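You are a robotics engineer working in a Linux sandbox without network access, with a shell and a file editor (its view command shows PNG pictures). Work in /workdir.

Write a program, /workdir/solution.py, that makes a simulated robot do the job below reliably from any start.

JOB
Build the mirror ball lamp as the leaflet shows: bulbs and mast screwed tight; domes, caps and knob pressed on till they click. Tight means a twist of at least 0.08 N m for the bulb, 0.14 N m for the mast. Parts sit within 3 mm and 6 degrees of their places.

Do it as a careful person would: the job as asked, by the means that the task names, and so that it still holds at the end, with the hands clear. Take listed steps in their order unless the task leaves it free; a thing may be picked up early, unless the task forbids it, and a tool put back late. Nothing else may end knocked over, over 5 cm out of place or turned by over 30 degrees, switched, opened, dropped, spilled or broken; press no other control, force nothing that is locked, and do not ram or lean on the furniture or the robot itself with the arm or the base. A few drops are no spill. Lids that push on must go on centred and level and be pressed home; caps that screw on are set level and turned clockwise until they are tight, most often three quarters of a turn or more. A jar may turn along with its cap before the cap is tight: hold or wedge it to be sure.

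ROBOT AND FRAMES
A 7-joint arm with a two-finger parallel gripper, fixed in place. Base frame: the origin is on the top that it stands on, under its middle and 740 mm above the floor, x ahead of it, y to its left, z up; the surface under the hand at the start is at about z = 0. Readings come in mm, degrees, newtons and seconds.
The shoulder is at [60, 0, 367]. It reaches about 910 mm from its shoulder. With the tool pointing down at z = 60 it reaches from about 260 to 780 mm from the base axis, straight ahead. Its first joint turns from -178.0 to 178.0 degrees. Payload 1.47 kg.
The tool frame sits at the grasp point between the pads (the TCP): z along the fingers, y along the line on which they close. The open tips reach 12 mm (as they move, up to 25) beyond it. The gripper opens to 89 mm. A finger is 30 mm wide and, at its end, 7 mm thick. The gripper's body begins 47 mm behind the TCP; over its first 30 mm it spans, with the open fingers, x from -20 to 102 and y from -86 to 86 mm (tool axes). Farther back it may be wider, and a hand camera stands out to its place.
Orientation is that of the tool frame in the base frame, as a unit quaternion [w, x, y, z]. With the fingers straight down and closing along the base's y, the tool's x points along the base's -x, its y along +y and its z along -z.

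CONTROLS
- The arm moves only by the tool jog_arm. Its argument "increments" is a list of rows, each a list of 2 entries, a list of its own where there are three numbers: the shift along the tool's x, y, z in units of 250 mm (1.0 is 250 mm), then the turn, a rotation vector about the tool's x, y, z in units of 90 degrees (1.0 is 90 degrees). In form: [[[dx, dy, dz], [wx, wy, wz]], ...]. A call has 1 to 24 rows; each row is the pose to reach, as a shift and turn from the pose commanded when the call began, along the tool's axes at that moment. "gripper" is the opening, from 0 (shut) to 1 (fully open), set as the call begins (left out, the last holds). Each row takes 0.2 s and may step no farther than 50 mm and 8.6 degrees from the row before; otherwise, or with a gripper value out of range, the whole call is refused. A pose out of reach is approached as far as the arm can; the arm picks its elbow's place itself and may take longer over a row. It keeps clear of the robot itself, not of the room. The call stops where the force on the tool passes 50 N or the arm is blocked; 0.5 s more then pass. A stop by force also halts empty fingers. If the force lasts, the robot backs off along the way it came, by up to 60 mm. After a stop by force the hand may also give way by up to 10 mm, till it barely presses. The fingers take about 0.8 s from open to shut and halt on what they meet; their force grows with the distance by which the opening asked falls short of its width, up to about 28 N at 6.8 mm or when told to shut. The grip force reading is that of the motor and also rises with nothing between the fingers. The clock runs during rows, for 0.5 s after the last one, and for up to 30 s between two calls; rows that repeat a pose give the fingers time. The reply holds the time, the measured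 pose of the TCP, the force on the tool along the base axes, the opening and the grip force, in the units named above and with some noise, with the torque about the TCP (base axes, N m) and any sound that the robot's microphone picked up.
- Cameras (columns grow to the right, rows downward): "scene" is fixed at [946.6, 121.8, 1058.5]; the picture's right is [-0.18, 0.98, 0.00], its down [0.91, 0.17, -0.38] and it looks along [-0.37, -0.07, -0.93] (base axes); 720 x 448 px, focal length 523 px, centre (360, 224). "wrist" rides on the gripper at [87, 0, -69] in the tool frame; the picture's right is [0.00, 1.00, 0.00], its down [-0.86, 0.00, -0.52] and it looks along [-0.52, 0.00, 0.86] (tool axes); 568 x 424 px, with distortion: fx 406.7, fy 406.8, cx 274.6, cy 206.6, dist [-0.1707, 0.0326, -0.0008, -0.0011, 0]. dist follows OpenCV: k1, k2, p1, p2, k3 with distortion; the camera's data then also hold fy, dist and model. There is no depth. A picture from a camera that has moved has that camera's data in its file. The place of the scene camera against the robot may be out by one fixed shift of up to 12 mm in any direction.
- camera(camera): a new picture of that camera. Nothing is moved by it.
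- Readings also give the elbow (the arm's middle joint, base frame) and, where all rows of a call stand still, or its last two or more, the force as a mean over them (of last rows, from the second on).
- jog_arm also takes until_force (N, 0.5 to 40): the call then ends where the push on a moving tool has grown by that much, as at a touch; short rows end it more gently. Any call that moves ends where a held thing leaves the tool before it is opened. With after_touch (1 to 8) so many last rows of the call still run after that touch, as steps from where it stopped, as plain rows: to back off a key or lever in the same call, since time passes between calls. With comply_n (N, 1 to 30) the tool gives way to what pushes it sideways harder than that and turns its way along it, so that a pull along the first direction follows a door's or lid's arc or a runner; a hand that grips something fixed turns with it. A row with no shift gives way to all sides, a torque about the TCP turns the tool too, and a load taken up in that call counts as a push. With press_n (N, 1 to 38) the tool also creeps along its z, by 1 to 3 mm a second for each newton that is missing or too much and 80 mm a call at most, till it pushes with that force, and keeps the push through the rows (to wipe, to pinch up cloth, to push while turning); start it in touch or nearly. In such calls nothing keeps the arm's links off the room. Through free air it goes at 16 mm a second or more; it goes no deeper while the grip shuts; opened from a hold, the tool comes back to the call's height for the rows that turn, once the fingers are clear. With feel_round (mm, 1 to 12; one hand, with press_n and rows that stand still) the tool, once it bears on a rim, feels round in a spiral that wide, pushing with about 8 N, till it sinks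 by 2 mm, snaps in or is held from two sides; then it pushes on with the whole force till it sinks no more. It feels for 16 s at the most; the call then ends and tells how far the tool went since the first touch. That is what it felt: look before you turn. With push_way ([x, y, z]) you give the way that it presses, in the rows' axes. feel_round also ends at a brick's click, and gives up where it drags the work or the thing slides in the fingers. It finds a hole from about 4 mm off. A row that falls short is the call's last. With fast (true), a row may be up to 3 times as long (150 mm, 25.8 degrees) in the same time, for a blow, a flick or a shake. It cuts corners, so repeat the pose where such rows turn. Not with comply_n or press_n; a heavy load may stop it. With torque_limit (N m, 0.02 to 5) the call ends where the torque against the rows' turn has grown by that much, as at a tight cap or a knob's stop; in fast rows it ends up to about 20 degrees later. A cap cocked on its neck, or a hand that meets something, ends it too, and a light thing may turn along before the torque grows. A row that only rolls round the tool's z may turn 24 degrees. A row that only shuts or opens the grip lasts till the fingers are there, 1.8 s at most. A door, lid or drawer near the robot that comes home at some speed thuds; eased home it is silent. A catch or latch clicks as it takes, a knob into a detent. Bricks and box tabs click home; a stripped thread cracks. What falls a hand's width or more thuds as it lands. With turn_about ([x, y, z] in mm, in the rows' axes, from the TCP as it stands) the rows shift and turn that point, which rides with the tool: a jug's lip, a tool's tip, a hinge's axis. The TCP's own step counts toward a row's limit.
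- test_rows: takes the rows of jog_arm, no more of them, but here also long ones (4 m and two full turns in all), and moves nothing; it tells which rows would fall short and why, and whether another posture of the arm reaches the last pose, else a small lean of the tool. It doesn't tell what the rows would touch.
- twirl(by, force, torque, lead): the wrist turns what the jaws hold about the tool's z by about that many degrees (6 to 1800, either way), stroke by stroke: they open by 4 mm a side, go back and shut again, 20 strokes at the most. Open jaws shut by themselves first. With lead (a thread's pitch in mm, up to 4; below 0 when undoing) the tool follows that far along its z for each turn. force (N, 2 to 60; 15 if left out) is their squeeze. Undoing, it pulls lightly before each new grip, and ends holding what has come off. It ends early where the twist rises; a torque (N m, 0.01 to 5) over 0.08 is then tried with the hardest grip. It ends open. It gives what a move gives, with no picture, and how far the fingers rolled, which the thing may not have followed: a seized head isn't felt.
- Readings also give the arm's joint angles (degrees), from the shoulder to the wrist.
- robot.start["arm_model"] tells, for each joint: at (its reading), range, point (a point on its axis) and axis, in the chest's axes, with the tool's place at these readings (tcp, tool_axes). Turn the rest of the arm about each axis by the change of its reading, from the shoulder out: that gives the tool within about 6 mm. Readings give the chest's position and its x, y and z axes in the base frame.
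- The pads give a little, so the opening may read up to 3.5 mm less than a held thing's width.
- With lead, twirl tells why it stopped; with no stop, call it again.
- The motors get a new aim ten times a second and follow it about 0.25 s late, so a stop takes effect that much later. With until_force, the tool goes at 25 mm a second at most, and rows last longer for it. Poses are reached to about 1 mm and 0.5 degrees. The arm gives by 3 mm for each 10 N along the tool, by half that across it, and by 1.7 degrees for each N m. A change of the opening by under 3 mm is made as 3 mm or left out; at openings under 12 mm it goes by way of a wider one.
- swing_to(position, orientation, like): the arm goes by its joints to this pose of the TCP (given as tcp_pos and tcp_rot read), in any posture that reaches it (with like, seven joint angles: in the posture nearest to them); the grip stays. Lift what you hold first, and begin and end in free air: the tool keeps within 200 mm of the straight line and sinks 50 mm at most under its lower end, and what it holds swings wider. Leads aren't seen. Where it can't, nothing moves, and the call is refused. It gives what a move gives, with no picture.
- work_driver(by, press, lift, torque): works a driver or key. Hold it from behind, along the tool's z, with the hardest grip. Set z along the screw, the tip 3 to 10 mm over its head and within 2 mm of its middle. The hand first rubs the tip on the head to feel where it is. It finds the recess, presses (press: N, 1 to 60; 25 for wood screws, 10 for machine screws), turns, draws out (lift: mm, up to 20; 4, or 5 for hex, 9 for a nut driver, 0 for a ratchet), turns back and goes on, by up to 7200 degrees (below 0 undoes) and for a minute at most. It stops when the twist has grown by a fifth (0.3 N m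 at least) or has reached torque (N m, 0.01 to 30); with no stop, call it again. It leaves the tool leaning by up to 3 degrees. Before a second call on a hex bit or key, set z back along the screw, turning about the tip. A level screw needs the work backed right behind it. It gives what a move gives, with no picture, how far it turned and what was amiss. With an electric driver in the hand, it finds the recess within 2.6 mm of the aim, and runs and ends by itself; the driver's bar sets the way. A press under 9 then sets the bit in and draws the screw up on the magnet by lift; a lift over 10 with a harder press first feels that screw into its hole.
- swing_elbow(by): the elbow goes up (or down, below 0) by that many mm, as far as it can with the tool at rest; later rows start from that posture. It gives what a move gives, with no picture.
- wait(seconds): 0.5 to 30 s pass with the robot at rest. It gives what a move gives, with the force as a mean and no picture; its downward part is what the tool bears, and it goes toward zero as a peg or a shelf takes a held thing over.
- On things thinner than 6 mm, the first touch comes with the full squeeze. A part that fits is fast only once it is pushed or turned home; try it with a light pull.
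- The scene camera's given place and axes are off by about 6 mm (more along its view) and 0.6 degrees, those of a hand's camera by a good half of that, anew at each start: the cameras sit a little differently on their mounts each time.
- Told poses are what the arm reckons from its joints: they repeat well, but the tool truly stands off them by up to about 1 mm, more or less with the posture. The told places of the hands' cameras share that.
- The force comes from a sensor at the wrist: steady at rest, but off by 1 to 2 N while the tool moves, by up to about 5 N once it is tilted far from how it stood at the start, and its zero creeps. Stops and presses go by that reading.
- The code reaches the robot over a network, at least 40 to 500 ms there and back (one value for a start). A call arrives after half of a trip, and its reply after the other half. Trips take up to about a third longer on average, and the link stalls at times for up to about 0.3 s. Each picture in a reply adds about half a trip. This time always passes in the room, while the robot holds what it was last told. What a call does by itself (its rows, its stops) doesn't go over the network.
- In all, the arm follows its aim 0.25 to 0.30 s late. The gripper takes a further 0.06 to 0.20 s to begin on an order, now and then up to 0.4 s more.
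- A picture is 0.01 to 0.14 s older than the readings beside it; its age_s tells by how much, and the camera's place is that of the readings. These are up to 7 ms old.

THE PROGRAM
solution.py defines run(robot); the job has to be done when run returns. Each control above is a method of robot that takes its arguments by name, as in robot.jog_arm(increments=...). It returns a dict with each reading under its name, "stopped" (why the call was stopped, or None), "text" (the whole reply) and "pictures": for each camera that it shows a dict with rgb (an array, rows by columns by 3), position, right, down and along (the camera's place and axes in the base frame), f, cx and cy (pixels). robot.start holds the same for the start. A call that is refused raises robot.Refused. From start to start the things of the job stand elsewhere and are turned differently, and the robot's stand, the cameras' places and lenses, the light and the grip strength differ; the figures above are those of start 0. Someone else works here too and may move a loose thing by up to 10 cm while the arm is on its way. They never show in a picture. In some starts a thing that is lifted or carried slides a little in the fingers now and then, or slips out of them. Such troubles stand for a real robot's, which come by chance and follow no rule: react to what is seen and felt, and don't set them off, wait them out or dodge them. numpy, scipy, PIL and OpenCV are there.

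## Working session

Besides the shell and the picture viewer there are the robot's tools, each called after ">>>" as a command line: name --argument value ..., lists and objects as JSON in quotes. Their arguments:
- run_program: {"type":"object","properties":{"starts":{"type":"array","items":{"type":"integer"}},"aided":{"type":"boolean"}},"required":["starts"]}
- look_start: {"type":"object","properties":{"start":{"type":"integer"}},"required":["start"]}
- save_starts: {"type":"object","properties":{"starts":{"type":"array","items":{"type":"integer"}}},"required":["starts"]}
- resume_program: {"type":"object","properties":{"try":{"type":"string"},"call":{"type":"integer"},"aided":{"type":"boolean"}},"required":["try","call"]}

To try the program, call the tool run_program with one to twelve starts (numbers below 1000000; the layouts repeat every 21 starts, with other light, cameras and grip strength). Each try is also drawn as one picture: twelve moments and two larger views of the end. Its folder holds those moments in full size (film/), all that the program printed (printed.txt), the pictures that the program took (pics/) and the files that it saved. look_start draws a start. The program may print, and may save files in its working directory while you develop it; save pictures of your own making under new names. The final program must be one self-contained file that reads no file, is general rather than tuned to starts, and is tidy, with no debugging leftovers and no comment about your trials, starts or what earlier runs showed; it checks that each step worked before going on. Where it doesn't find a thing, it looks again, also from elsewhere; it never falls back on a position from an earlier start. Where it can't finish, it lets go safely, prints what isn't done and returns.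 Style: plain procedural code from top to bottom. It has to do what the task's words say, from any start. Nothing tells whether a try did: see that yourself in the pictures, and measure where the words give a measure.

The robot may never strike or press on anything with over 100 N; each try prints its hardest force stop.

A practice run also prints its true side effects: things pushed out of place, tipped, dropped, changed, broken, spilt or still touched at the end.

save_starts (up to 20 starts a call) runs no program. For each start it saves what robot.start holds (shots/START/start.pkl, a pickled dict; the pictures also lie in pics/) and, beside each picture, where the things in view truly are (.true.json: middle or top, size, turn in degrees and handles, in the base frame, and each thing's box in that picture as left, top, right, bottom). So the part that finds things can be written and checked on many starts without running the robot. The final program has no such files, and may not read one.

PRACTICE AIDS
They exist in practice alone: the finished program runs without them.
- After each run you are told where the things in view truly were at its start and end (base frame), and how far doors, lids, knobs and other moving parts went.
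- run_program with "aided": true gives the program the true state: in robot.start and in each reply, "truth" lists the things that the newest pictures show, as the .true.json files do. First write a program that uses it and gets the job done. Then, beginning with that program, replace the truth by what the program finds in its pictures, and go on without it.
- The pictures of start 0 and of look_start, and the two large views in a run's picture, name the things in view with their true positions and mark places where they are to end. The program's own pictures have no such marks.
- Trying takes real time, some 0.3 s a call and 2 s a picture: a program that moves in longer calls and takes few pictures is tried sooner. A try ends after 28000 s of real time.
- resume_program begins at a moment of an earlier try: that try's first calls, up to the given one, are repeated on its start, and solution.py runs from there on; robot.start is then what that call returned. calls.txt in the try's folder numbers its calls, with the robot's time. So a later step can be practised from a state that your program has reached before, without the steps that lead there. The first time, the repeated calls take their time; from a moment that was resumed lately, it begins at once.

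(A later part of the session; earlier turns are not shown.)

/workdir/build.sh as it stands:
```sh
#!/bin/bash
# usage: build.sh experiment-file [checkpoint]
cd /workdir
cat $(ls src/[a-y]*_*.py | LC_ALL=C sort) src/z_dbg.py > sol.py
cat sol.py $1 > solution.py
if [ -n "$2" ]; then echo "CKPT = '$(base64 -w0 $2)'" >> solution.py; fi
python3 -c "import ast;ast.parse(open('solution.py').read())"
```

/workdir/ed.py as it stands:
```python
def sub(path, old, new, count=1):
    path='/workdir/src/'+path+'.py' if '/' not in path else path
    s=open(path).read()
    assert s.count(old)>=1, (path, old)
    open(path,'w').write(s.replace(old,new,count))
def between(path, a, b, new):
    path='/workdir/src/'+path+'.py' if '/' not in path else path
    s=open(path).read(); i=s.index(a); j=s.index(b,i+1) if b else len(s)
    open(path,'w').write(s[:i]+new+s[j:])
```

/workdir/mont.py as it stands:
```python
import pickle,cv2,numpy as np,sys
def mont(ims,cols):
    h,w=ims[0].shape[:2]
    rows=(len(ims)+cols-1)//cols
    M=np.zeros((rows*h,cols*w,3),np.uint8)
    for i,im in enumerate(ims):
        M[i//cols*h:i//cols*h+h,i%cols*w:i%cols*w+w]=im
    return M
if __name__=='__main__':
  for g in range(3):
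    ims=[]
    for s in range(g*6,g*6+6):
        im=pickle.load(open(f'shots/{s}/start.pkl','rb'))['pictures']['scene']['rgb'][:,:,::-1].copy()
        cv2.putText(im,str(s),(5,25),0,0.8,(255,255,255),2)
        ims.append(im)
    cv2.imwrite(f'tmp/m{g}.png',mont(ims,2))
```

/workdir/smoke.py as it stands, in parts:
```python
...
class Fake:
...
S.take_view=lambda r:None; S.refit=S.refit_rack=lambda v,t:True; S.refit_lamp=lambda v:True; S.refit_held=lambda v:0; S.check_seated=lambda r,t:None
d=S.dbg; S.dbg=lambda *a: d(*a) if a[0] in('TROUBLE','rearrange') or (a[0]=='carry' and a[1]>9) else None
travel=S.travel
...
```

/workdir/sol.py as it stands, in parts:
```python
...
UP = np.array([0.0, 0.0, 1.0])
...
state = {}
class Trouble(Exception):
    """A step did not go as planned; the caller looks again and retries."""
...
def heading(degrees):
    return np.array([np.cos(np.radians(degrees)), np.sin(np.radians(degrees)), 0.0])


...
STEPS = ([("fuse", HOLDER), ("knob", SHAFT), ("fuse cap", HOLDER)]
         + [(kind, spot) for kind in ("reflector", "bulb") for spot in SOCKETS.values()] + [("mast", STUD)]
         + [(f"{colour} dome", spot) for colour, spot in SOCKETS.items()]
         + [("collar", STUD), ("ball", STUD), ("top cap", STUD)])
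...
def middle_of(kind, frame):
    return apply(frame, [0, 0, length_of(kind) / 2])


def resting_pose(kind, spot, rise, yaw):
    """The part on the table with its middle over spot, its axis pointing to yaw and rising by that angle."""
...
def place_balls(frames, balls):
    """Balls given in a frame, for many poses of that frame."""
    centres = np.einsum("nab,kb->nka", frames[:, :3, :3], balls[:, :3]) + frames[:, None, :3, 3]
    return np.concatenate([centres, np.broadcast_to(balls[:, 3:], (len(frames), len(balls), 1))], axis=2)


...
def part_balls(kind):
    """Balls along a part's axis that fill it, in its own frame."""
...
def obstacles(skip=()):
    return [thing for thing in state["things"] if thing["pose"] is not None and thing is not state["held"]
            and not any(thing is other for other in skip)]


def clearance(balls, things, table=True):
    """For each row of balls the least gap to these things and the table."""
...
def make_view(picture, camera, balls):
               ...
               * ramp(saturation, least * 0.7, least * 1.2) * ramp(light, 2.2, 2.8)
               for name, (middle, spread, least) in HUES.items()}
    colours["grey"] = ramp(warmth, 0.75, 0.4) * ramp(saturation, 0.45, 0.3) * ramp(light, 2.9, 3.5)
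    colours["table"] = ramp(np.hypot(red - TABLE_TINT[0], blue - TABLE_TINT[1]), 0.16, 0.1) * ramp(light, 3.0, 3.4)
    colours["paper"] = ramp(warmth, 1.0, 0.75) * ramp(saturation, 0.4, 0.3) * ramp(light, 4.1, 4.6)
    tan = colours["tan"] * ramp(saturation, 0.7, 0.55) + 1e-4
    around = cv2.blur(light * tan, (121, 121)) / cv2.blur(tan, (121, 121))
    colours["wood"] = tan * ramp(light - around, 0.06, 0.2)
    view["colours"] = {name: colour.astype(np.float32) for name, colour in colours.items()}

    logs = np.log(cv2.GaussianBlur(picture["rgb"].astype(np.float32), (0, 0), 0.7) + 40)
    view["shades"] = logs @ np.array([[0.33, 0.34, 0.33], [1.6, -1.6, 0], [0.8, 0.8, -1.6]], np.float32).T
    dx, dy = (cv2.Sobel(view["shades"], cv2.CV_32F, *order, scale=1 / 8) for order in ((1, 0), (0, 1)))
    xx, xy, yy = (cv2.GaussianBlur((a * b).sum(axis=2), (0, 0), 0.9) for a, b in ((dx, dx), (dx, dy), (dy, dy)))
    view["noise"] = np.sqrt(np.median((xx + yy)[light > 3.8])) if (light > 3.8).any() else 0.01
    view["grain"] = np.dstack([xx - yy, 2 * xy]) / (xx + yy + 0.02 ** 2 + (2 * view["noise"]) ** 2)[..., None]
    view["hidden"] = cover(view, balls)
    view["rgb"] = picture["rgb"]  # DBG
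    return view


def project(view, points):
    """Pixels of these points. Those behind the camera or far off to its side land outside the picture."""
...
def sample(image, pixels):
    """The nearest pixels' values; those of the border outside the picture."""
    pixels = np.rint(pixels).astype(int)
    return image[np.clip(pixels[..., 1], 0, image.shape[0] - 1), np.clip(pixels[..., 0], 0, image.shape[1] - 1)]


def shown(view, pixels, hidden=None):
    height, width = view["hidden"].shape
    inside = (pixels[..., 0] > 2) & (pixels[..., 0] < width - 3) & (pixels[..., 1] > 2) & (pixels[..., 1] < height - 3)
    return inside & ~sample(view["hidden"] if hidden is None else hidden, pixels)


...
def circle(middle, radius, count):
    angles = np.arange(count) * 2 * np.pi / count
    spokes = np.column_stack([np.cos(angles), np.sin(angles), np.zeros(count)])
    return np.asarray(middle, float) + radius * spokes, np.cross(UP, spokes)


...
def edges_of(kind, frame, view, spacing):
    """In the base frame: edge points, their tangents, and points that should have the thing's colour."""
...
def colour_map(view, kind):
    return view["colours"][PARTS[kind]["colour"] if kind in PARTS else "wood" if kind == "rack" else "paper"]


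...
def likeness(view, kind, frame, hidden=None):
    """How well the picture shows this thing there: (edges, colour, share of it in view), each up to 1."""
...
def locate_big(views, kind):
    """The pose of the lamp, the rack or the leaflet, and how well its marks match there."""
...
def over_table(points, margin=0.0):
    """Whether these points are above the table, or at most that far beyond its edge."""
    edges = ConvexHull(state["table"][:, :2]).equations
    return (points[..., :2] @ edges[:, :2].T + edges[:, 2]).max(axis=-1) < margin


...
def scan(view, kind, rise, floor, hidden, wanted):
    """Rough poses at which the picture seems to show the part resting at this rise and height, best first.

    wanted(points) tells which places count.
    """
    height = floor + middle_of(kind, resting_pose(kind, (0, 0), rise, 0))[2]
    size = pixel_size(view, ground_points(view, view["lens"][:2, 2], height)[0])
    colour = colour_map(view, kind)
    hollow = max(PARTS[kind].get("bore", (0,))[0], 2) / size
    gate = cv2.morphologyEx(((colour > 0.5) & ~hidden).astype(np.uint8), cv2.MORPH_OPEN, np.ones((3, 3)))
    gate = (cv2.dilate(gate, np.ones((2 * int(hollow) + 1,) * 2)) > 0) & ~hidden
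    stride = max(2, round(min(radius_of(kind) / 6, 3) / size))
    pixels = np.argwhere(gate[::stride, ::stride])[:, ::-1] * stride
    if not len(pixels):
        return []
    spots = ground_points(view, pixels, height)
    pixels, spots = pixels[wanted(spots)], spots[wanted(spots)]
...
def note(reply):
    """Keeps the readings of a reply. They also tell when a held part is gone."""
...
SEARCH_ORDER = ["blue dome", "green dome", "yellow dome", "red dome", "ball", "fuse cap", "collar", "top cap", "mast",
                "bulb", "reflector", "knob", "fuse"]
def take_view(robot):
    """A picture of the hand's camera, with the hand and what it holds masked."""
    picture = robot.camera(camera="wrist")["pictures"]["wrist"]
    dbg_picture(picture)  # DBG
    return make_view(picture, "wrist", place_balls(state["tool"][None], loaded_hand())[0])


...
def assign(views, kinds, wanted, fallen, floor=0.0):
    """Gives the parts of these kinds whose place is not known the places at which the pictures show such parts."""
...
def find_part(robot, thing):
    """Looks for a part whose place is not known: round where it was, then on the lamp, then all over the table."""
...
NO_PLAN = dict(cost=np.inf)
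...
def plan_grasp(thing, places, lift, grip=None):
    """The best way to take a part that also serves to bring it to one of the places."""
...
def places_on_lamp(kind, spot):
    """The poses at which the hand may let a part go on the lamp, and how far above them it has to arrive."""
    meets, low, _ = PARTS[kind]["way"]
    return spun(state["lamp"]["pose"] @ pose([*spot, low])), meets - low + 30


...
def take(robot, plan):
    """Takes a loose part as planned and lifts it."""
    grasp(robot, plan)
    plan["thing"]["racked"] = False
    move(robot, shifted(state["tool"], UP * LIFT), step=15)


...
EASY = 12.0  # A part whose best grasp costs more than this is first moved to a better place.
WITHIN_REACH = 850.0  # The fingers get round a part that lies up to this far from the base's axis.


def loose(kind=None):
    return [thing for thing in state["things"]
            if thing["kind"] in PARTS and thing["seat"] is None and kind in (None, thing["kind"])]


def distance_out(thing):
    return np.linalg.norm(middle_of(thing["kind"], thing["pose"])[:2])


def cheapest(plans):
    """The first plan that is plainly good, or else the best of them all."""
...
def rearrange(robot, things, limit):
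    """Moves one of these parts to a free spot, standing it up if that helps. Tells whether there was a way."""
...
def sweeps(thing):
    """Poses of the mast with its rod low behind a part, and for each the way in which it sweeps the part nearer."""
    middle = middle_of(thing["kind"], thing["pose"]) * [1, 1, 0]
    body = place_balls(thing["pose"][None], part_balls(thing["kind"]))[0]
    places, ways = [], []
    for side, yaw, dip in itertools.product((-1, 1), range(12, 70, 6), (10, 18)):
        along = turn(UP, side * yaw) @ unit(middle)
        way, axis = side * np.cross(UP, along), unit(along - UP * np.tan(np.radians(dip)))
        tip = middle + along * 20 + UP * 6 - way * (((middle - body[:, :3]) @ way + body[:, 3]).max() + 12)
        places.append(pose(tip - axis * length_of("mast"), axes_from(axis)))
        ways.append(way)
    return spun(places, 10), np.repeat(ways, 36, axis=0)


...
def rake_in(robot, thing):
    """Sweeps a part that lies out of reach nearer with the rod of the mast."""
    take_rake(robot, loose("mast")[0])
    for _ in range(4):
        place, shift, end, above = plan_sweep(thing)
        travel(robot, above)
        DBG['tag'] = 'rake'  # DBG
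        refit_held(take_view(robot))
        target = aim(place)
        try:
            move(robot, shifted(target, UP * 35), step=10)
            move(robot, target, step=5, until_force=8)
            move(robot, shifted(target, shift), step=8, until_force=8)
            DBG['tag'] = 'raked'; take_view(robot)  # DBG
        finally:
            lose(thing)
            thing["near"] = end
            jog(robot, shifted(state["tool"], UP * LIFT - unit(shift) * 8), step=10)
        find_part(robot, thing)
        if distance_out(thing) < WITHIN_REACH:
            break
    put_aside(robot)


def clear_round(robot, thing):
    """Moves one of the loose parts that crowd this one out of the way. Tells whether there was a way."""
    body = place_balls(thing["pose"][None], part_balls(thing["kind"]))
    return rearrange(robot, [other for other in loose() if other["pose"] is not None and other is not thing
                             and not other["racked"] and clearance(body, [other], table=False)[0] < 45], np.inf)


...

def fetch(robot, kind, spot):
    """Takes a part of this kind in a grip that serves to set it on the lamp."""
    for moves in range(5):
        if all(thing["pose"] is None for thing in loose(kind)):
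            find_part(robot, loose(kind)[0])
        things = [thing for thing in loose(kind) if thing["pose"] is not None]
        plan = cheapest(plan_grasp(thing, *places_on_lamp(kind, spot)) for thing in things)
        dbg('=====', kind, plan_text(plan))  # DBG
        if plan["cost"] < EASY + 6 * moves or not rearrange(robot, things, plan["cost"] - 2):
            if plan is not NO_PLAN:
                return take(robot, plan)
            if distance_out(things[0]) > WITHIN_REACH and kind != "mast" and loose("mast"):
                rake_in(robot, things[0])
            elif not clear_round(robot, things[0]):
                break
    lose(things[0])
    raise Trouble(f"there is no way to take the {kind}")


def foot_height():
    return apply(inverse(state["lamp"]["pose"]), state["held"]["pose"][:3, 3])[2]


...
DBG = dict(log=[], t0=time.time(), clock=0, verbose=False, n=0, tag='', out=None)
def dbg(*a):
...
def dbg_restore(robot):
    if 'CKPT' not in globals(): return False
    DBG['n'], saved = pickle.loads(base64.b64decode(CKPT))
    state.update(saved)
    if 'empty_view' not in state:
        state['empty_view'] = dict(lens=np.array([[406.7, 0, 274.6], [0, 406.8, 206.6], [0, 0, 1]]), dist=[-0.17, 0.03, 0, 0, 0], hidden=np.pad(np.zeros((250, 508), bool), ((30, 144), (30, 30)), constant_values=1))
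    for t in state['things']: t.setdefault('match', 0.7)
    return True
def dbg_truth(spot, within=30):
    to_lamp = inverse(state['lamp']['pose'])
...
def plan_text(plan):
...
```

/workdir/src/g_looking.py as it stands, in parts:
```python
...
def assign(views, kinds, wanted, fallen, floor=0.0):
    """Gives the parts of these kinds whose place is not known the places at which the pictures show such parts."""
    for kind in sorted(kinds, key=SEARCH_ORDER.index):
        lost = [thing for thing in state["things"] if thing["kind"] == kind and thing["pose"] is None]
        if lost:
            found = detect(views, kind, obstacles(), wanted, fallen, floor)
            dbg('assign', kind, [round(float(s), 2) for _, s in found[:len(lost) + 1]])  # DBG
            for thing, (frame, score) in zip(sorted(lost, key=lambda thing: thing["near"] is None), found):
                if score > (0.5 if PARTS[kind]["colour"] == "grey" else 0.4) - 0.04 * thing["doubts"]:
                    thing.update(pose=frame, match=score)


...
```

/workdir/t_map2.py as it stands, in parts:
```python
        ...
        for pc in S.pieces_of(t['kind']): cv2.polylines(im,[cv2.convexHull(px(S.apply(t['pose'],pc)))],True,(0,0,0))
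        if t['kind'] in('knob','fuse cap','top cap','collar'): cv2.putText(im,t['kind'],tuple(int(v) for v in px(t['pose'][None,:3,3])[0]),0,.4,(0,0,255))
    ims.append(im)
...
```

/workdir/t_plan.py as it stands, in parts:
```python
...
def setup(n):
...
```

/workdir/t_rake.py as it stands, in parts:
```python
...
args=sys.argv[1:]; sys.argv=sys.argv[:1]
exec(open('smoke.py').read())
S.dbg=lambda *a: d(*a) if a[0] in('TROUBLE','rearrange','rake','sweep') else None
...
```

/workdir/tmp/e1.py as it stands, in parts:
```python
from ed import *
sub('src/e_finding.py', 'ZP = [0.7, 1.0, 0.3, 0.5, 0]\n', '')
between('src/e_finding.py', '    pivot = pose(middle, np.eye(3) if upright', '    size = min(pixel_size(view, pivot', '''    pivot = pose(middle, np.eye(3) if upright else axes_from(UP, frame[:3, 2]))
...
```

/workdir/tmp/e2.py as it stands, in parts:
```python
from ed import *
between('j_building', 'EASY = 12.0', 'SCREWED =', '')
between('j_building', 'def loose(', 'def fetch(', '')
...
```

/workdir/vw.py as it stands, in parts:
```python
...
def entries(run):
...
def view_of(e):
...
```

View /workdir/tmp/o.png

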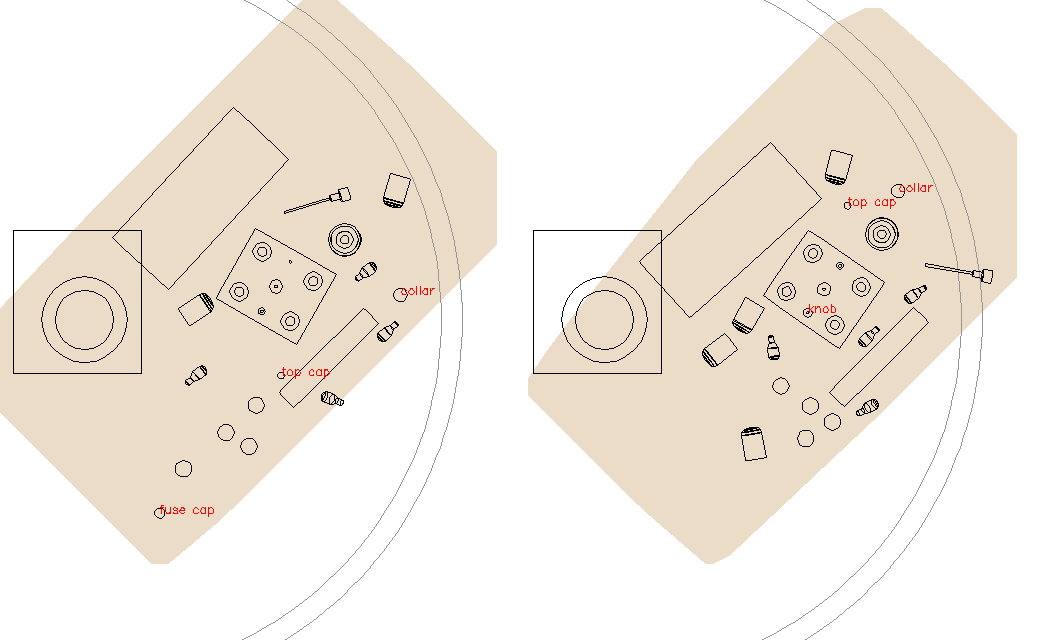

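```bash
cd /workdir; cat > tmp/e3.py <<'EOF'
from ed import *
sub('ib_raking', 'for side, yaw, dip in itertools.product((-1, 1), range(12, 70, 6), (10, 18)):', 'for side, yaw, dip in itertools.product((-1, 1), range(12, 80, 6), (10, 18, 26)):')
sub('ib_raking', 'tip = middle + along * 20 + UP * 6 -', 'tip = middle + along * (24 - dip / 3) + UP * 5 -')
EOF
PYTHONPATH=. python3 tmp/e3.py; ./build.sh empty.py; cat > t_rake2.py <<'EOF'
import sys
args=sys.argv[1:]; sys.argv=sys.argv[:1]
exec(open('smoke.py').read())
log=[]
S.dbg=lambda *a: log.append(a)
def lose(t): t.update(near=t['pose'][:3,3].copy(),pose=None)
S.lose=lose
def find(r,t): t['pose']=S.resting_pose(t['kind'],t['near'],90,0)
S.find_part=find
rng=np.random.default_rng(0)
for n in map(int,args):
    known=setup(n)
    far=[t['kind'] for t in known if t['kind'] in('knob','fuse cap') and S.distance_out(t)>795]
    print(n,[(t['kind'],int(S.distance_out(t))) for t in known if t['kind'] in S.PARTS and S.distance_out(t)>795],flush=True)
    for kind in far:
        for rep in range(3):
            known=setup(n)
            for t in known: t.update(near=None,doubts=0,racked=t['kind']=='fuse')
            t=S.loose(kind)[0]; p0=t['pose'][:3,3].copy()
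            for _ in range(500):
                p=p0+S.heading(rng.uniform(0,360))*rng.uniform(60,100); t['pose']=S.resting_pose(kind,p,90,0)
                if np.hypot(*p[:2])>892 and S.over_table(p,-25) and S.clearance(S.place_balls(t['pose'][None],S.part_balls(kind)),S.obstacles([t]),table=False)[0]>5: break
            else: break
            r=Fake(); S.state['held']=None; S.note(r.rep()); log.clear(); t0=time.time(); res='ok'
            try: S.fetch(r,kind,S.SHAFT if kind=='knob' else S.HOLDER)
            except S.Trouble as e: res=str(e)
            print('   ',kind,p.round()[:2],int(np.hypot(*p[:2])),res,[(int(a[5]),int(a[7]),int(a[11])) for a in log if a[0]=='sweep'],[a[1] for a in log if a[0] in('rake','rearrange')],round(time.time()-t0),flush=True)
EOF
(python3 t_rake2.py 0 1 2 3 4 5 6 7 8 9 > tmp/r1.txt 2>&1 &) ; python3 t_rake2.py 10 11 12 13 14 15 16 17 18 19 20 > tmp/r2.txt 2>&1; sleep 45; cat tmp/r1.txt tmp/r2.txt
```

```text
0 [('fuse cap', 891), ('top cap', 850), ('knob', 835)]
    fuse cap [908. 285.] 951 ok [(54, 180, 821)] ['NONE', 'NONE', 'c3.2/sl-130/tilt36/o18'] 101
    fuse cap [874. 215.] 899 ok [] [] 4
    fuse cap [888. 222.] 915 ok [] [] 7
    knob [848. 301.] 899 ok [(24, 80, 874), (18, 0, 878), (60, 20, 871), (66, 20, 863)] ['NONE', 'NONE', 'c3.2/sl-130/tilt36/o18'] 98
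10 [('fuse cap', 858), ('mast', 859)]
    fuse cap [ 487. -820.] 953 ok [(48, 180, 836)] ['NONE', 'NONE', 'c2.1/sl130/tilt36/o18'] 102
    fuse cap [ 474. -786.] 918 ok [(60, 140, 809)] ['NONE', 'NONE', 'c2.1/sl130/tilt36/o18'] 99
    fuse cap [ 488. -779.] 919 ok [(60, 140, 811)] ['NONE', 'NONE', 'c2.1/sl130/tilt36/o18'] 99
Traceback (most recent call last):
  File "/workdir/t_rake2.py", line 12, in <module>
    known=setup(n)
  File "/workdir/t_plan.py", line 3, in setup
    L=load(logs(n)); out,S.state['camera_mount'],S.state['table']=pickle.load(open(f'tmp/big{n}.pkl','rb')); known=pickle.load(open(f'tmp/det{n}.pkl','rb'))
           ~~~~^^^
  File "/workdir/off.py", line 8, in logs
    def logs(n): return glob.glob(f'/workdir/runs/00[89]_start{n}/log.pkl')[0]
                        ~~~~~~~~~~~~~~~~~~~~~~~~~~~~~~~~~~~~~~~~~~~~~~~~~~~^^^
IndexError: list index out of range
```

```bash
cd /workdir; cat tmp/r1.txt | tail -n +6; pkill -f t_rake2; cat > tmp/e4.py <<'EOF'
from ed import *
between('j_building', 'def fetch(', 'def foot_height', '''def fetch(robot, kind, spot):
    """Takes a part of this kind in a grip that serves to set it on the lamp."""
    for moves in range(5):
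        if all(thing["pose"] is None for thing in loose(kind)):
            find_part(robot, loose(kind)[0])
        things = [thing for thing in loose(kind) if thing["pose"] is not None]
        reachable = [thing for thing in things if distance_out(thing) < OUT_OF_REACH]
        plan = cheapest(plan_grasp(thing, *places_on_lamp(kind, spot)) for thing in reachable)
        dbg('=====', kind, plan_text(plan), distance_out(things[0]))  # DBG
        if plan["cost"] < EASY + 6 * moves or not rearrange(robot, reachable, plan["cost"] - 2):
            if plan is not NO_PLAN:
                return take(robot, plan)
            if distance_out(things[0]) > WITHIN_REACH and kind != "mast" and loose("mast"):
                rake_in(robot, things[0])
            elif not clear_round(robot, things[0]):
                break
    lose(things[0])
    raise Trouble(f"there is no way to take the {kind}")


''')
sub('ib_raking', "WITHIN_REACH = 850.0  # The fingers get round a part that lies up to this far from the base's axis.\n", "# How far from the base's axis the fingers get round a part with ease, and where they no longer do at all.\nWITHIN_REACH, OUT_OF_REACH = 850.0, 925.0\n")
sub('z_dbg', "    for t in state['things']: t.setdefault('match', 0.7)\n", "    for t in state['things']: t.setdefault('match', 0.7)\n    if 'STOP' in globals(): del STEPS[STOP:]\n")
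EOF
PYTHONPATH=. python3 tmp/e4.py; echo "STOP = 2" > exp.py; ./build.sh exp.py runs/023_start46/ckpt_72.pkl; sed -n 70,74p runs/023_start46/calls.txt | cut -c1-150
```

```text
70 110.8 s jog_arm
71 112.5 s jog_arm
72 114.4 s jog_arm
73 116.5 s swing_to
74 116.8 s camera
```

>>> resume_program --try "023_start46" --call 72 --aided true

```text
start 46: the program ran to its end; ended at 271 s after 89 calls; force stops 0; side effects: none; picture: runs/024_start46/film.png
truly, at the start (base frame, mm): lamp base middle [456.0, 80.0, 33.0], turned 150.0 degrees; reflector middle [409.0, -203.0, 8.0], turned 40.0 degrees; reflector middle [337.0, -268.0, 8.0], turned 39.0 degrees; reflector middle [392.0, -300.0, 8.0], turned -29.0 degrees; reflector middle [236.0, -355.0, 8.0], turned -155.0 degrees; fuse middle [665.0, -7.0, 21.0], turned 45.0 degrees; collar middle [752.0, 60.0, 7.0], turned 141.0 degrees; mirror ball middle [620.0, 191.0, 45.0], turned -130.0 degrees; bulb middle [265.0, -133.0, 13.0], turned 41.0 degrees; red dome middle [260.0, 22.0, 25.0], turned -146.0 degrees; bulb middle [723.0, -27.0, 13.0], turned -52.0 degrees; yellow dome middle [739.0, 304.0, 25.0], turned -104.0 degrees; bulb middle [669.0, 113.0, 13.0], turned 35.0 degrees; green dome middle [210.0, -64.0, 38.0], turned 43.0 degrees; bulb middle [590.0, -189.0, 11.0], turned -45.0 degrees; blue dome middle [356.0, -71.0, 38.0], turned 21.0 degrees
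truly, at the end (base frame, mm): lamp base middle [456.0, 80.0, 33.0], turned 150.0 degrees; reflector middle [409.0, -203.0, 8.0], turned 40.0 degrees; reflector middle [337.0, -268.0, 8.0], turned 39.0 degrees; reflector middle [392.0, -300.0, 8.0], turned -29.0 degrees; reflector middle [236.0, -355.0, 8.0], turned -155.0 degrees; fuse middle [422.0, 21.0, 56.0], turned 0.0 degrees; collar middle [752.0, 60.0, 7.0], turned 141.0 degrees; mirror ball middle [620.0, 191.0, 45.0], turned -130.0 degrees; bulb middle [265.0, -133.0, 13.0], turned 41.0 degrees; red dome middle [260.0, 22.0, 25.0], turned -146.0 degrees; bulb middle [723.0, -27.0, 13.0], turned -52.0 degrees; yellow dome middle [739.0, 304.0, 25.0], turned -104.0 degrees; bulb middle [669.0, 113.0, 13.0], turned 35.0 degrees; green dome middle [210.0, -64.0, 38.0], turned 43.0 degrees; bulb middle [590.0, -189.0, 11.0], turned -45.0 degrees; blue dome middle [356.0, -71.0, 38.0], turned 21.0 degrees
The lamp is built.
```

```bash
cd /workdir; cut -c1-220 runs/024_start46/dbg.txt | head -60; cat vw.py | head -30
```

```text
72|114 checkpoint before 1 knob
76|119 assign knob [0.81,0.46]
76|119 ===== knob NONE 936.5
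76|119 rearrange NONE None
76|119 rake NONE inf
79|126 refit mast [-0.4,-0.9,1.7] turn 0.13 score 0.77 of 0.7 err -
83|133 grip mast 14.0 expected 14.0 F [-0.2,0.2,0.1]
84|134 carry 0.82
88|142 held mast foot [0.44,0.7,-0.45] turn 0.55 [1.0,0.9,0.9,0.9,0.9,0.9,0.5,0.7] err -
91|150    . z 33.0 F [0.4,-0.2,0.2] T [-0.01,0.03,0.0] w 14.0 {'stopped': 'row 15: touch'}
91|150 put mast [-0.8,0.43,-0.38] [0.4,-0.2,0.8]
93|153 rake c2.4/sl130/tilt36/o18 3.0
96|160 refit mast [0.7,-3.2,-0.0] turn 0.3 score 0.64 of 0.7 err -
100|167 grip mast 29.2 expected 30.0 F [0.2,0.1,0.2]
101|169 sweep 366 cost 0.3 yaw 48.0 length 180.0 from 936.5 to 819.4 tilt 35.8 roll -0.57 [18.3,73.0,0.5,57.3,0.3,13.9,78.2]
105|176 held mast foot [-0.4,0.79,0.71] turn 0.24 [0.96,0.87,0.87,0.87,0.81,0.84,0.65,0.79] err -
114|196 assign knob [0.92,0.45]
114|196 carry 1.6
117|201 held mast foot [0.36,0.11,0.03] turn 0.03 [0.9,0.88,0.88,0.89,0.85,0.86,0.75,0.7] err -
120|208    . z 30.1 F [0.1,0.0,0.9] T [0.0,-0.01,0.01] w 29.6 {'stopped': 'row 15: touch'}
120|208 put mast [0.14,0.26,0.85] [-0.4,-0.2,1.1]
122|211 ===== knob c4.5/sl20/tilt20/o18 823.4
127|219 refit knob [-0.66,0.24,0.02] turn 0.02 score 0.83 of 0.92 err -
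131|226 grip knob 20.8 expected 21.0 F [0.3,0.1,0.5]
132|228 carry 1.5
135|234 lamp [-0.35,0.66,-0.01] edges 0.95 share 0.49 1
135|234 held knob foot [-1.2,0.6,-0.5] turn 0.08 [0.92,0.83,0.85,0.84,0.71,0.82,0.46,0.71] err -
141|241    . z 83.4 F [-0.1,-0.4,0.2] T [0.05,0.03,0.0] w 20.8 {'stopped': 'row 7: touch'}
143|243 down [0.2,-68.9,53.1] [-1.3,-0.8,2.7]
144|244    . z 83.2 F [-0.3,-0.1,0.3] T [-0.01,0.02,0.0] w 20.8 {'stopped': 'row 3: touch'}
144|244 down [0.2,-68.6,52.9] [-0.5,-0.1,0.3]
145|252    . z 72.9 F [1.1,-0.3,0.3] T [0.06,0.14,0.08] w 20.8 {'stopped': 'row 8: it sank and bears again,or is held from two sides','the tool went since the first touch': [-0.9,0.1,-1.0],'heard': 'snap'}
145|252 felt [0.7,-68.4,42.6] [0.9,-0.3,0.3]
146|254    . z 72.8 F [0.6,-0.3,0.4] T [0.11,0.09,-0.02] w 20.8 {'stopped': 'row 3: touch'}
146|254 down [0.6,-68.5,42.5] [0.4,-0.3,0.4]
147|256 press 15 [0.6,-68.4,42.5] [-6.1,-1.9,16.0]
154|263 pull -0.0 [2.3,-0.1,-6.2] fast True
159|269 lamp [0.0,-0.4,-0.25] edges 0.94 share 0.72 1
159|269 seated knob [-0.13,0.24,0.08] [0.88,1.0,1.0] err -
159|269 checkpoint end
"""view saved views: vw.py run [tag-substring ...] -> tmp/o.png"""
import sys,pickle,numpy as np,cv2,glob
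import sol as S
from mont import mont
def entries(run):
    p=glob.glob(f'/workdir/runs/{run}*/views.pkl')[0]; out=[]
    with open(p,'rb') as f:
        while True:
            try: out.append(pickle.load(f))
            except EOFError: return out
def view_of(e):
    S.state.update(e['state']); pic=dict(e['pic'],rgb=cv2.imdecode(e['png'],1))
    return S.make_view(pic,'wrist',S.place_balls(S.state['tool'][None],S.loaded_hand())[0])
if __name__=='__main__':
    E=entries(sys.argv[1]); ims=[]
    for e in E:
        if any(t in e['tag'] or t==str(e['n']) for t in sys.argv[2:]):
            im=cv2.imdecode(e['png'],1)[:,:,::-1].copy(); cv2.putText(im,f"{e['n']} {e['tag']}",(5,20),0,.6,(0,255,255),2); ims.append(im)
    cv2.imwrite('tmp/o.png',mont(ims,min(3,len(ims))))
    print(len(ims))
```

```bash
cd /workdir; echo "STOP = 3" > exp.py; ./build.sh exp.py runs/023_start49/ckpt_115.pkl
```

```text
(no output)
```

>>> resume_program --try "023_start49" --call 115 --aided true

```text
start 49: the program ran to its end; ended at 376 s after 97 calls; force stops 0; side effects: none; picture: runs/025_start49/film.png
truly, at the start (base frame, mm): lamp base middle [522.0, 72.0, 33.0], turned -35.0 degrees; reflector middle [490.0, -206.0, 8.0], turned 46.0 degrees; reflector middle [542.0, -244.0, 8.0], turned -87.0 degrees; reflector middle [419.0, -159.0, 8.0], turned 136.0 degrees; reflector middle [478.0, -284.0, 8.0], turned 170.0 degrees; fuse middle [735.0, -7.0, 21.0], turned 45.0 degrees; collar middle [698.0, 306.0, 7.0], turned -151.0 degrees; mirror ball middle [660.0, 203.0, 45.0], turned 44.0 degrees; bulb middle [399.0, -68.0, 13.0], turned 5.0 degrees; red dome middle [339.0, 6.0, 25.0], turned -120.0 degrees; bulb middle [624.0, -211.0, 13.0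], turned -60.0 degrees; yellow dome middle [555.0, 360.0, 25.0], turned -105.0 degrees; bulb middle [630.0, -41.0, 13.0], turned -135.0 degrees; green dome middle [352.0, -295.0, 25.0], turned 100.0 degrees; bulb middle [739.0, 61.0, 13.0], turned -65.0 degrees; blue dome middle [270.0, -75.0, 25.0], turned -143.0 degrees
truly, at the end (base frame, mm): lamp base middle [522.0, 72.0, 33.0], turned -35.0 degrees; reflector middle [490.0, -206.0, 8.0], turned 46.0 degrees; reflector middle [542.0, -244.0, 8.0], turned -87.0 degrees; reflector middle [419.0, -159.0, 8.0], turned 136.0 degrees; reflector middle [478.0, -284.0, 8.0], turned 170.0 degrees; collar middle [698.0, 306.0, 7.0], turned -151.0 degrees; mirror ball middle [660.0, 203.0, 45.0], turned 44.0 degrees; bulb middle [399.0, -68.0, 13.0], turned 5.0 degrees; red dome middle [339.0, 6.0, 25.0], turned -120.0 degrees; bulb middle [624.0, -211.0, 13.0], turned -60.0 degrees; yellow dome middle [555.0, 360.0, 25.0], turned -105.0 degrees; bulb middle [630.0, -41.0, 13.0], turned -135.0 degrees; green dome middle [352.0, -295.0, 25.0], turned 100.0 degrees; bulb middle [739.0, 61.0, 13.0], turned -65.0 degrees; blue dome middle [270.0, -75.0, 25.0], turned -143.0 degrees; fuse cap middle [560.0, 128.0, 62.0], turned 18.0 degrees
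The lamp is built.
```

```bash
cd /workdir; cut -c1-200 runs/025_start49/dbg.txt | grep -v "   \. z" | head -40; python3 vw.py 025_start49 rake
```

```text
115|200 checkpoint before 2 fuse cap
119|205 assign fuse cap [0.89]
119|205 ===== fuse cap NONE 965.2
119|205 rearrange NONE None
119|205 rake NONE inf
123|220 refit mast [-0.45,0.71,0.01] turn 0.61 score 0.6 of 0.7 err -
128|230 grip mast 13.9 expected 14.0 F [0.0,0.2,-0.2]
129|232 carry 2.8
133|239 held mast foot [0.5,-0.37,-0.27] turn 1.1 [0.81,0.7,0.68,0.68,0.65,0.66,0.57,0.51] err -
136|247 put mast [0.14,0.11,-0.26] [0.4,0.4,1.1]
138|250 rake c2.5/sl130/tilt36/o18 3.1
142|261 refit mast [0.11,-0.12,0.01] turn 2.1 score 0.56 of 0.7 err -
147|270 grip mast 29.5 expected 30.0 F [0.0,0.2,-0.1]
148|272 sweep 230 cost 0.34 yaw 48.0 length 180.0 from 965.2 to 847.8 tilt 43.3 roll 0.69 [16.5,80.5,-5.2,47.9,-2.5,8.5,-76.5]
152|279 held mast foot [-0.2,-1.5,1.0] turn 0.99 [0.88,0.78,0.8,0.58,0.77,0.76,0.58,0.67] err -
161|298 assign fuse cap [0.89]
161|298 carry 1.6
165|306 held mast foot [-0.09,-0.05,0.16] turn 0.27 [0.91,0.82,0.82,0.81,0.8,0.8,0.49,0.6] err -
168|314 put mast [-0.25,-0.87,-0.03] [-0.3,0.2,1.6]
170|317 ===== fuse cap c4.6/sl30/tilt30/o18 849.7
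175|327 refit fuse cap [-0.28,-0.72,0.02] turn 0.0 score 0.93 of 0.89 err [-0.4,-0.6,0.7] tilt 0/0
179|335 grip fuse cap 23.6 expected 24.0 F [0.5,0.4,-0.3]
180|336 carry 1.9
183|340 lamp [0.12,-0.22,-0.09] edges 0.94 share 0.54 1
183|340 held fuse cap foot [-1.1,-0.3,0.3] turn 0.4 [0.97,0.84,0.85,0.77,0.24,0.83,0.64,0.73] err [-0.9,-0.2,0.2] tilt 0/0
189|350 down [-0.7,67.5,55.3] [-0.6,-0.1,0.6]
196|358 down [-0.7,67.5,52.0] [-0.1,-0.2,-0.1]
197|359 down [-0.8,67.5,50.1] [-0.5,0.0,1.3]
198|361 press 15 [-0.9,67.3,48.8] [-9.2,-1.9,15.8]
205|369 pull -0.05 [0.0,0.3,-5.4] fast True
210|374 lamp [0.06,0.23,-0.01] edges 0.97 share 0.69 1
210|374 seated fuse cap [-0.57,0.09,0.2] [0.98,0.61,1.0] err [-1.4,-0.4,0.2] tilt 0/0
210|374 checkpoint end
4
```

View /workdir/tmp/o.png

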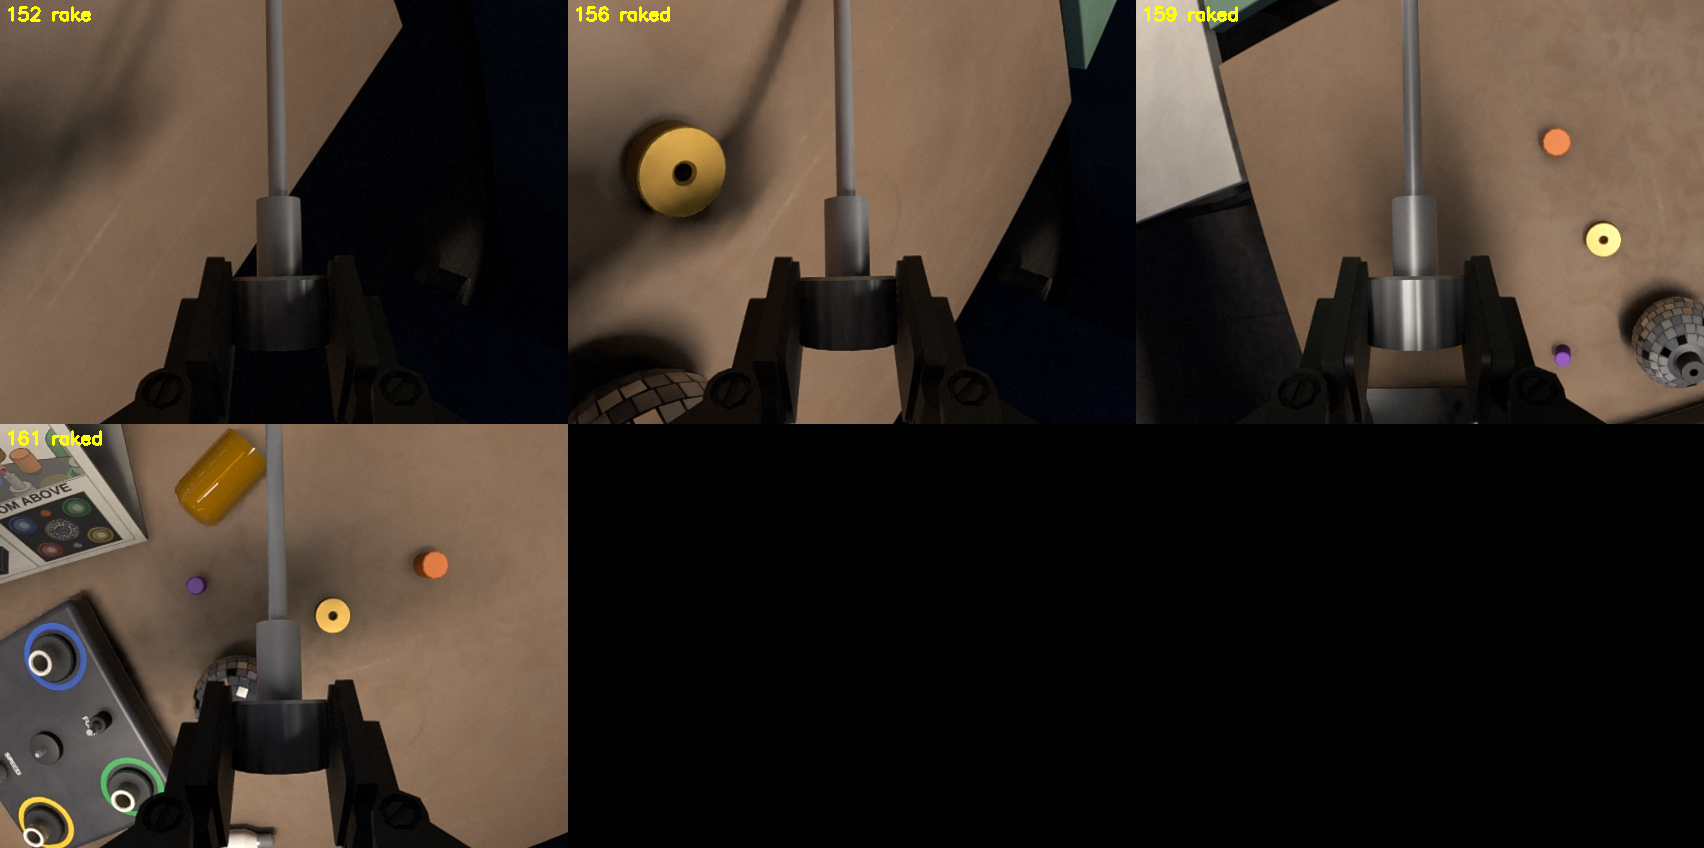

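```bash
cd /workdir; cat > tmp/e5.py <<'EOF'
from ed import *
sub('d_pictures', 'colour.astype(np.float32) for name', 'colour.astype(np.float16) for name')
sub('d_pictures', '''    """The nearest pixels' values; those of the border outside the picture."""
    pixels = np.rint(pixels).astype(int)
    return image[np.clip(pixels[..., 1], 0, image.shape[0] - 1), np.clip(pixels[..., 0], 0, image.shape[1] - 1)]''', '''    """The nearest pixels' values; those of the border outside the picture."""
    columns, rows = np.moveaxis(np.rint(pixels).astype(int), -1, 0)
    return image[np.clip(rows, 0, image.shape[0] - 1), np.clip(columns, 0, image.shape[1] - 1)].astype(np.float32)''')
sub('d_pictures', '''    return inside & ~sample(view["hidden"] if hidden is None else hidden, pixels)''', '''    return inside & (sample(view["hidden"] if hidden is None else hidden, pixels) == 0)''')
sub('e_finding', '    colour = colour_map(view, kind)\n', '    colour = colour_map(view, kind).astype(np.float32)\n')
sub('d_pictures', '''    view["rgb"] = picture["rgb"]  # DBG\n''', '')
sub('ib_raking', '''            DBG['tag'] = 'raked'; take_view(robot)  # DBG\n''', '')
EOF
PYTHONPATH=. python3 tmp/e5.py; ./build.sh empty.py; cat > t_mem.py <<'EOF'
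import sys,resource,time
from vw import *
E=entries(sys.argv[1]); n=int(sys.argv[2])
rss=lambda:resource.getrusage(resource.RUSAGE_SELF).ru_maxrss//1024
print('start',rss())
E=[e for e in E if e['n']<=n+12]; last=[e for e in E if e['n']>n][0]['state']; E=[e for e in E if e['n']<=n]
views=[view_of(e) for e in E]; print(len(views),'views',rss(),{k:v.dtype for k,v in views[0].items() if hasattr(v,'dtype')})
S.state.update(last)
for v in views: v['pose']=v['tool']@S.state['camera_mount']
for t in S.state['things'][3:]:
    if t['kind']!='fuse': t['pose']=None
t0=time.time(); S.locate_big(views,'rack'); print(rss(),time.time()-t0)
S.assign(views,S.SEARCH_ORDER[:-1],lambda s:S.over_table(s,25),False); print(rss(),time.time()-t0)
EOF
python3 t_mem.py 023_start46 32
```

```text
start 94
12 views 264 {'pose': dtype('float64'), 'hidden': dtype('bool'), 'dist': dtype('float64'), 'lens': dtype('float64'), 'tool': dtype('float64'), 'shades': dtype('float32'), 'noise': dtype('float32'), 'grain': dtype('float32')}
267 0.944746732711792
0|0 assign blue dome [0.41,0.18]
0|0 assign green dome [0.49]
0|0 assign yellow dome [0.49]
0|0 assign red dome [0.72]
0|0 assign ball [0.71,0.19]
0|0 assign fuse cap [0.89,0.17]
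0|0 assign collar [0.92]
0|0 assign top cap [0.94,0.08]
0|0 assign mast [0.59,0.29]
0|0 assign bulb [0.88,0.84,0.81,0.78,0.35]
0|0 assign reflector [0.82,0.82,0.78,0.77,0.3]
0|0 assign knob [0.86,0.5]
276 20.521175146102905
```

```bash
cd /workdir; cat >> t_mem.py <<'EOF'
ims=[]
for kind in sys.argv[3:]:
    t=[t for t in S.state['things'] if t['kind']==kind][0]
    print(kind,S.middle_of(kind,t['pose']).round(1),t['pose'][:3,2].round(2))
    for v,e in zip(views,E):
        l=S.likeness(v,kind,t['pose'],v['hidden'])
        if l[2]>.7:
            print('  ',e['n'],np.round(l,2)); im=cv2.imdecode(e['png'],1)[:,:,::-1].copy(); im=cv2.resize(im,None,fx=3,fy=3,interpolation=cv2.INTER_CUBIC)
            for p in S.project(v,S.edges_of(kind,t['pose'],v,1.5)[0])[::3]: cv2.circle(im,(int(p[0]*3+1.5),int(p[1]*3+1.5)),1,(255,255,255),-1)
            c=(S.project(v,S.middle_of(kind,t['pose']))*3).astype(int)+150; ims.append(np.pad(im,((150,150),(150,150),(0,0)))[c[1]-150:c[1]+150,c[0]-150:c[0]+150])
if ims: cv2.imwrite('tmp/o.png',mont(ims,5))
EOF
python3 t_mem.py 023_start46 32 "blue dome" "green dome" "yellow dome" | tail -n +17
```

```text
blue dome [356.3 -72.3  37.3] [ 0.01 -0.    1.  ]
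   10 [0.65 0.48 1.  ]
   32 [0.55 0.42 1.  ]
green dome [209.3 -65.1  37.4] [-0. -0.  1.]
   18 [0.64 0.56 1.  ]
yellow dome [741.2 305.6  25. ] [-0.28 -0.96 -0.  ]
   4 [0.19 0.43 0.76]
   15 [0.51 0.95 1.  ]
```

View /workdir/tmp/o.png

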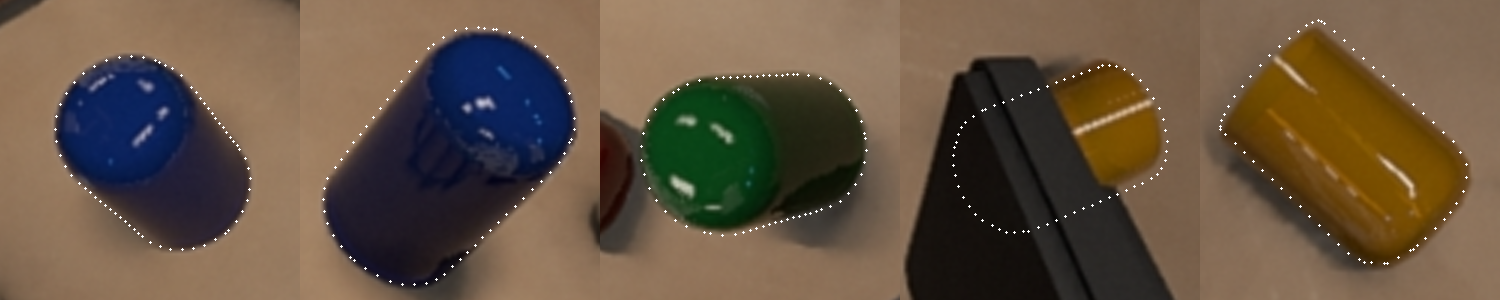

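```bash
cd /workdir; sed -i 's/"grey" else 0.4) - 0.04/"grey" else 0.33) - 0.04/' src/g_looking.py; ./build.sh empty.py; grep -c "else 0.33" solution.py; cat > rep.py <<'EOF'
"""rep.py RUN: short report of each start's dbg.txt"""
import sys,glob,re
for d in sorted(glob.glob(f'/workdir/runs/{sys.argv[1]}_start*')):
    try: L=open(d+'/dbg.txt').read().splitlines()
    except OSError: print(d,'no dbg'); continue
    print('##',d.split('/')[-1],L[-1][:40])
    for l in L:
        if re.search(r'TROUBLE|rearrange| sweep | rake |thud|crack|refused|force passed|blocked|fast False',l): print('  ',l[:150])
    a=[re.findall(r'assign (.*) \[(.*)\]',l)[0] for l in L if ' assign ' in l][:12]
    print('   det',' '.join(k[:4]+':'+(v.split(',')[3 if k in('bulb','reflector') and v.count(',')>2 else 0]) for k,v in a), 'felt',sum(' felt ' in l for l in L))
    p=open(d+'/printed.txt').read().strip().splitlines()
    print('   printed:',[x[:70] for x in p if not any(x.split(': ')[-1] in l for l in L if 'TROUBLE' in l)][-6:])
EOF
```

```text
1
```

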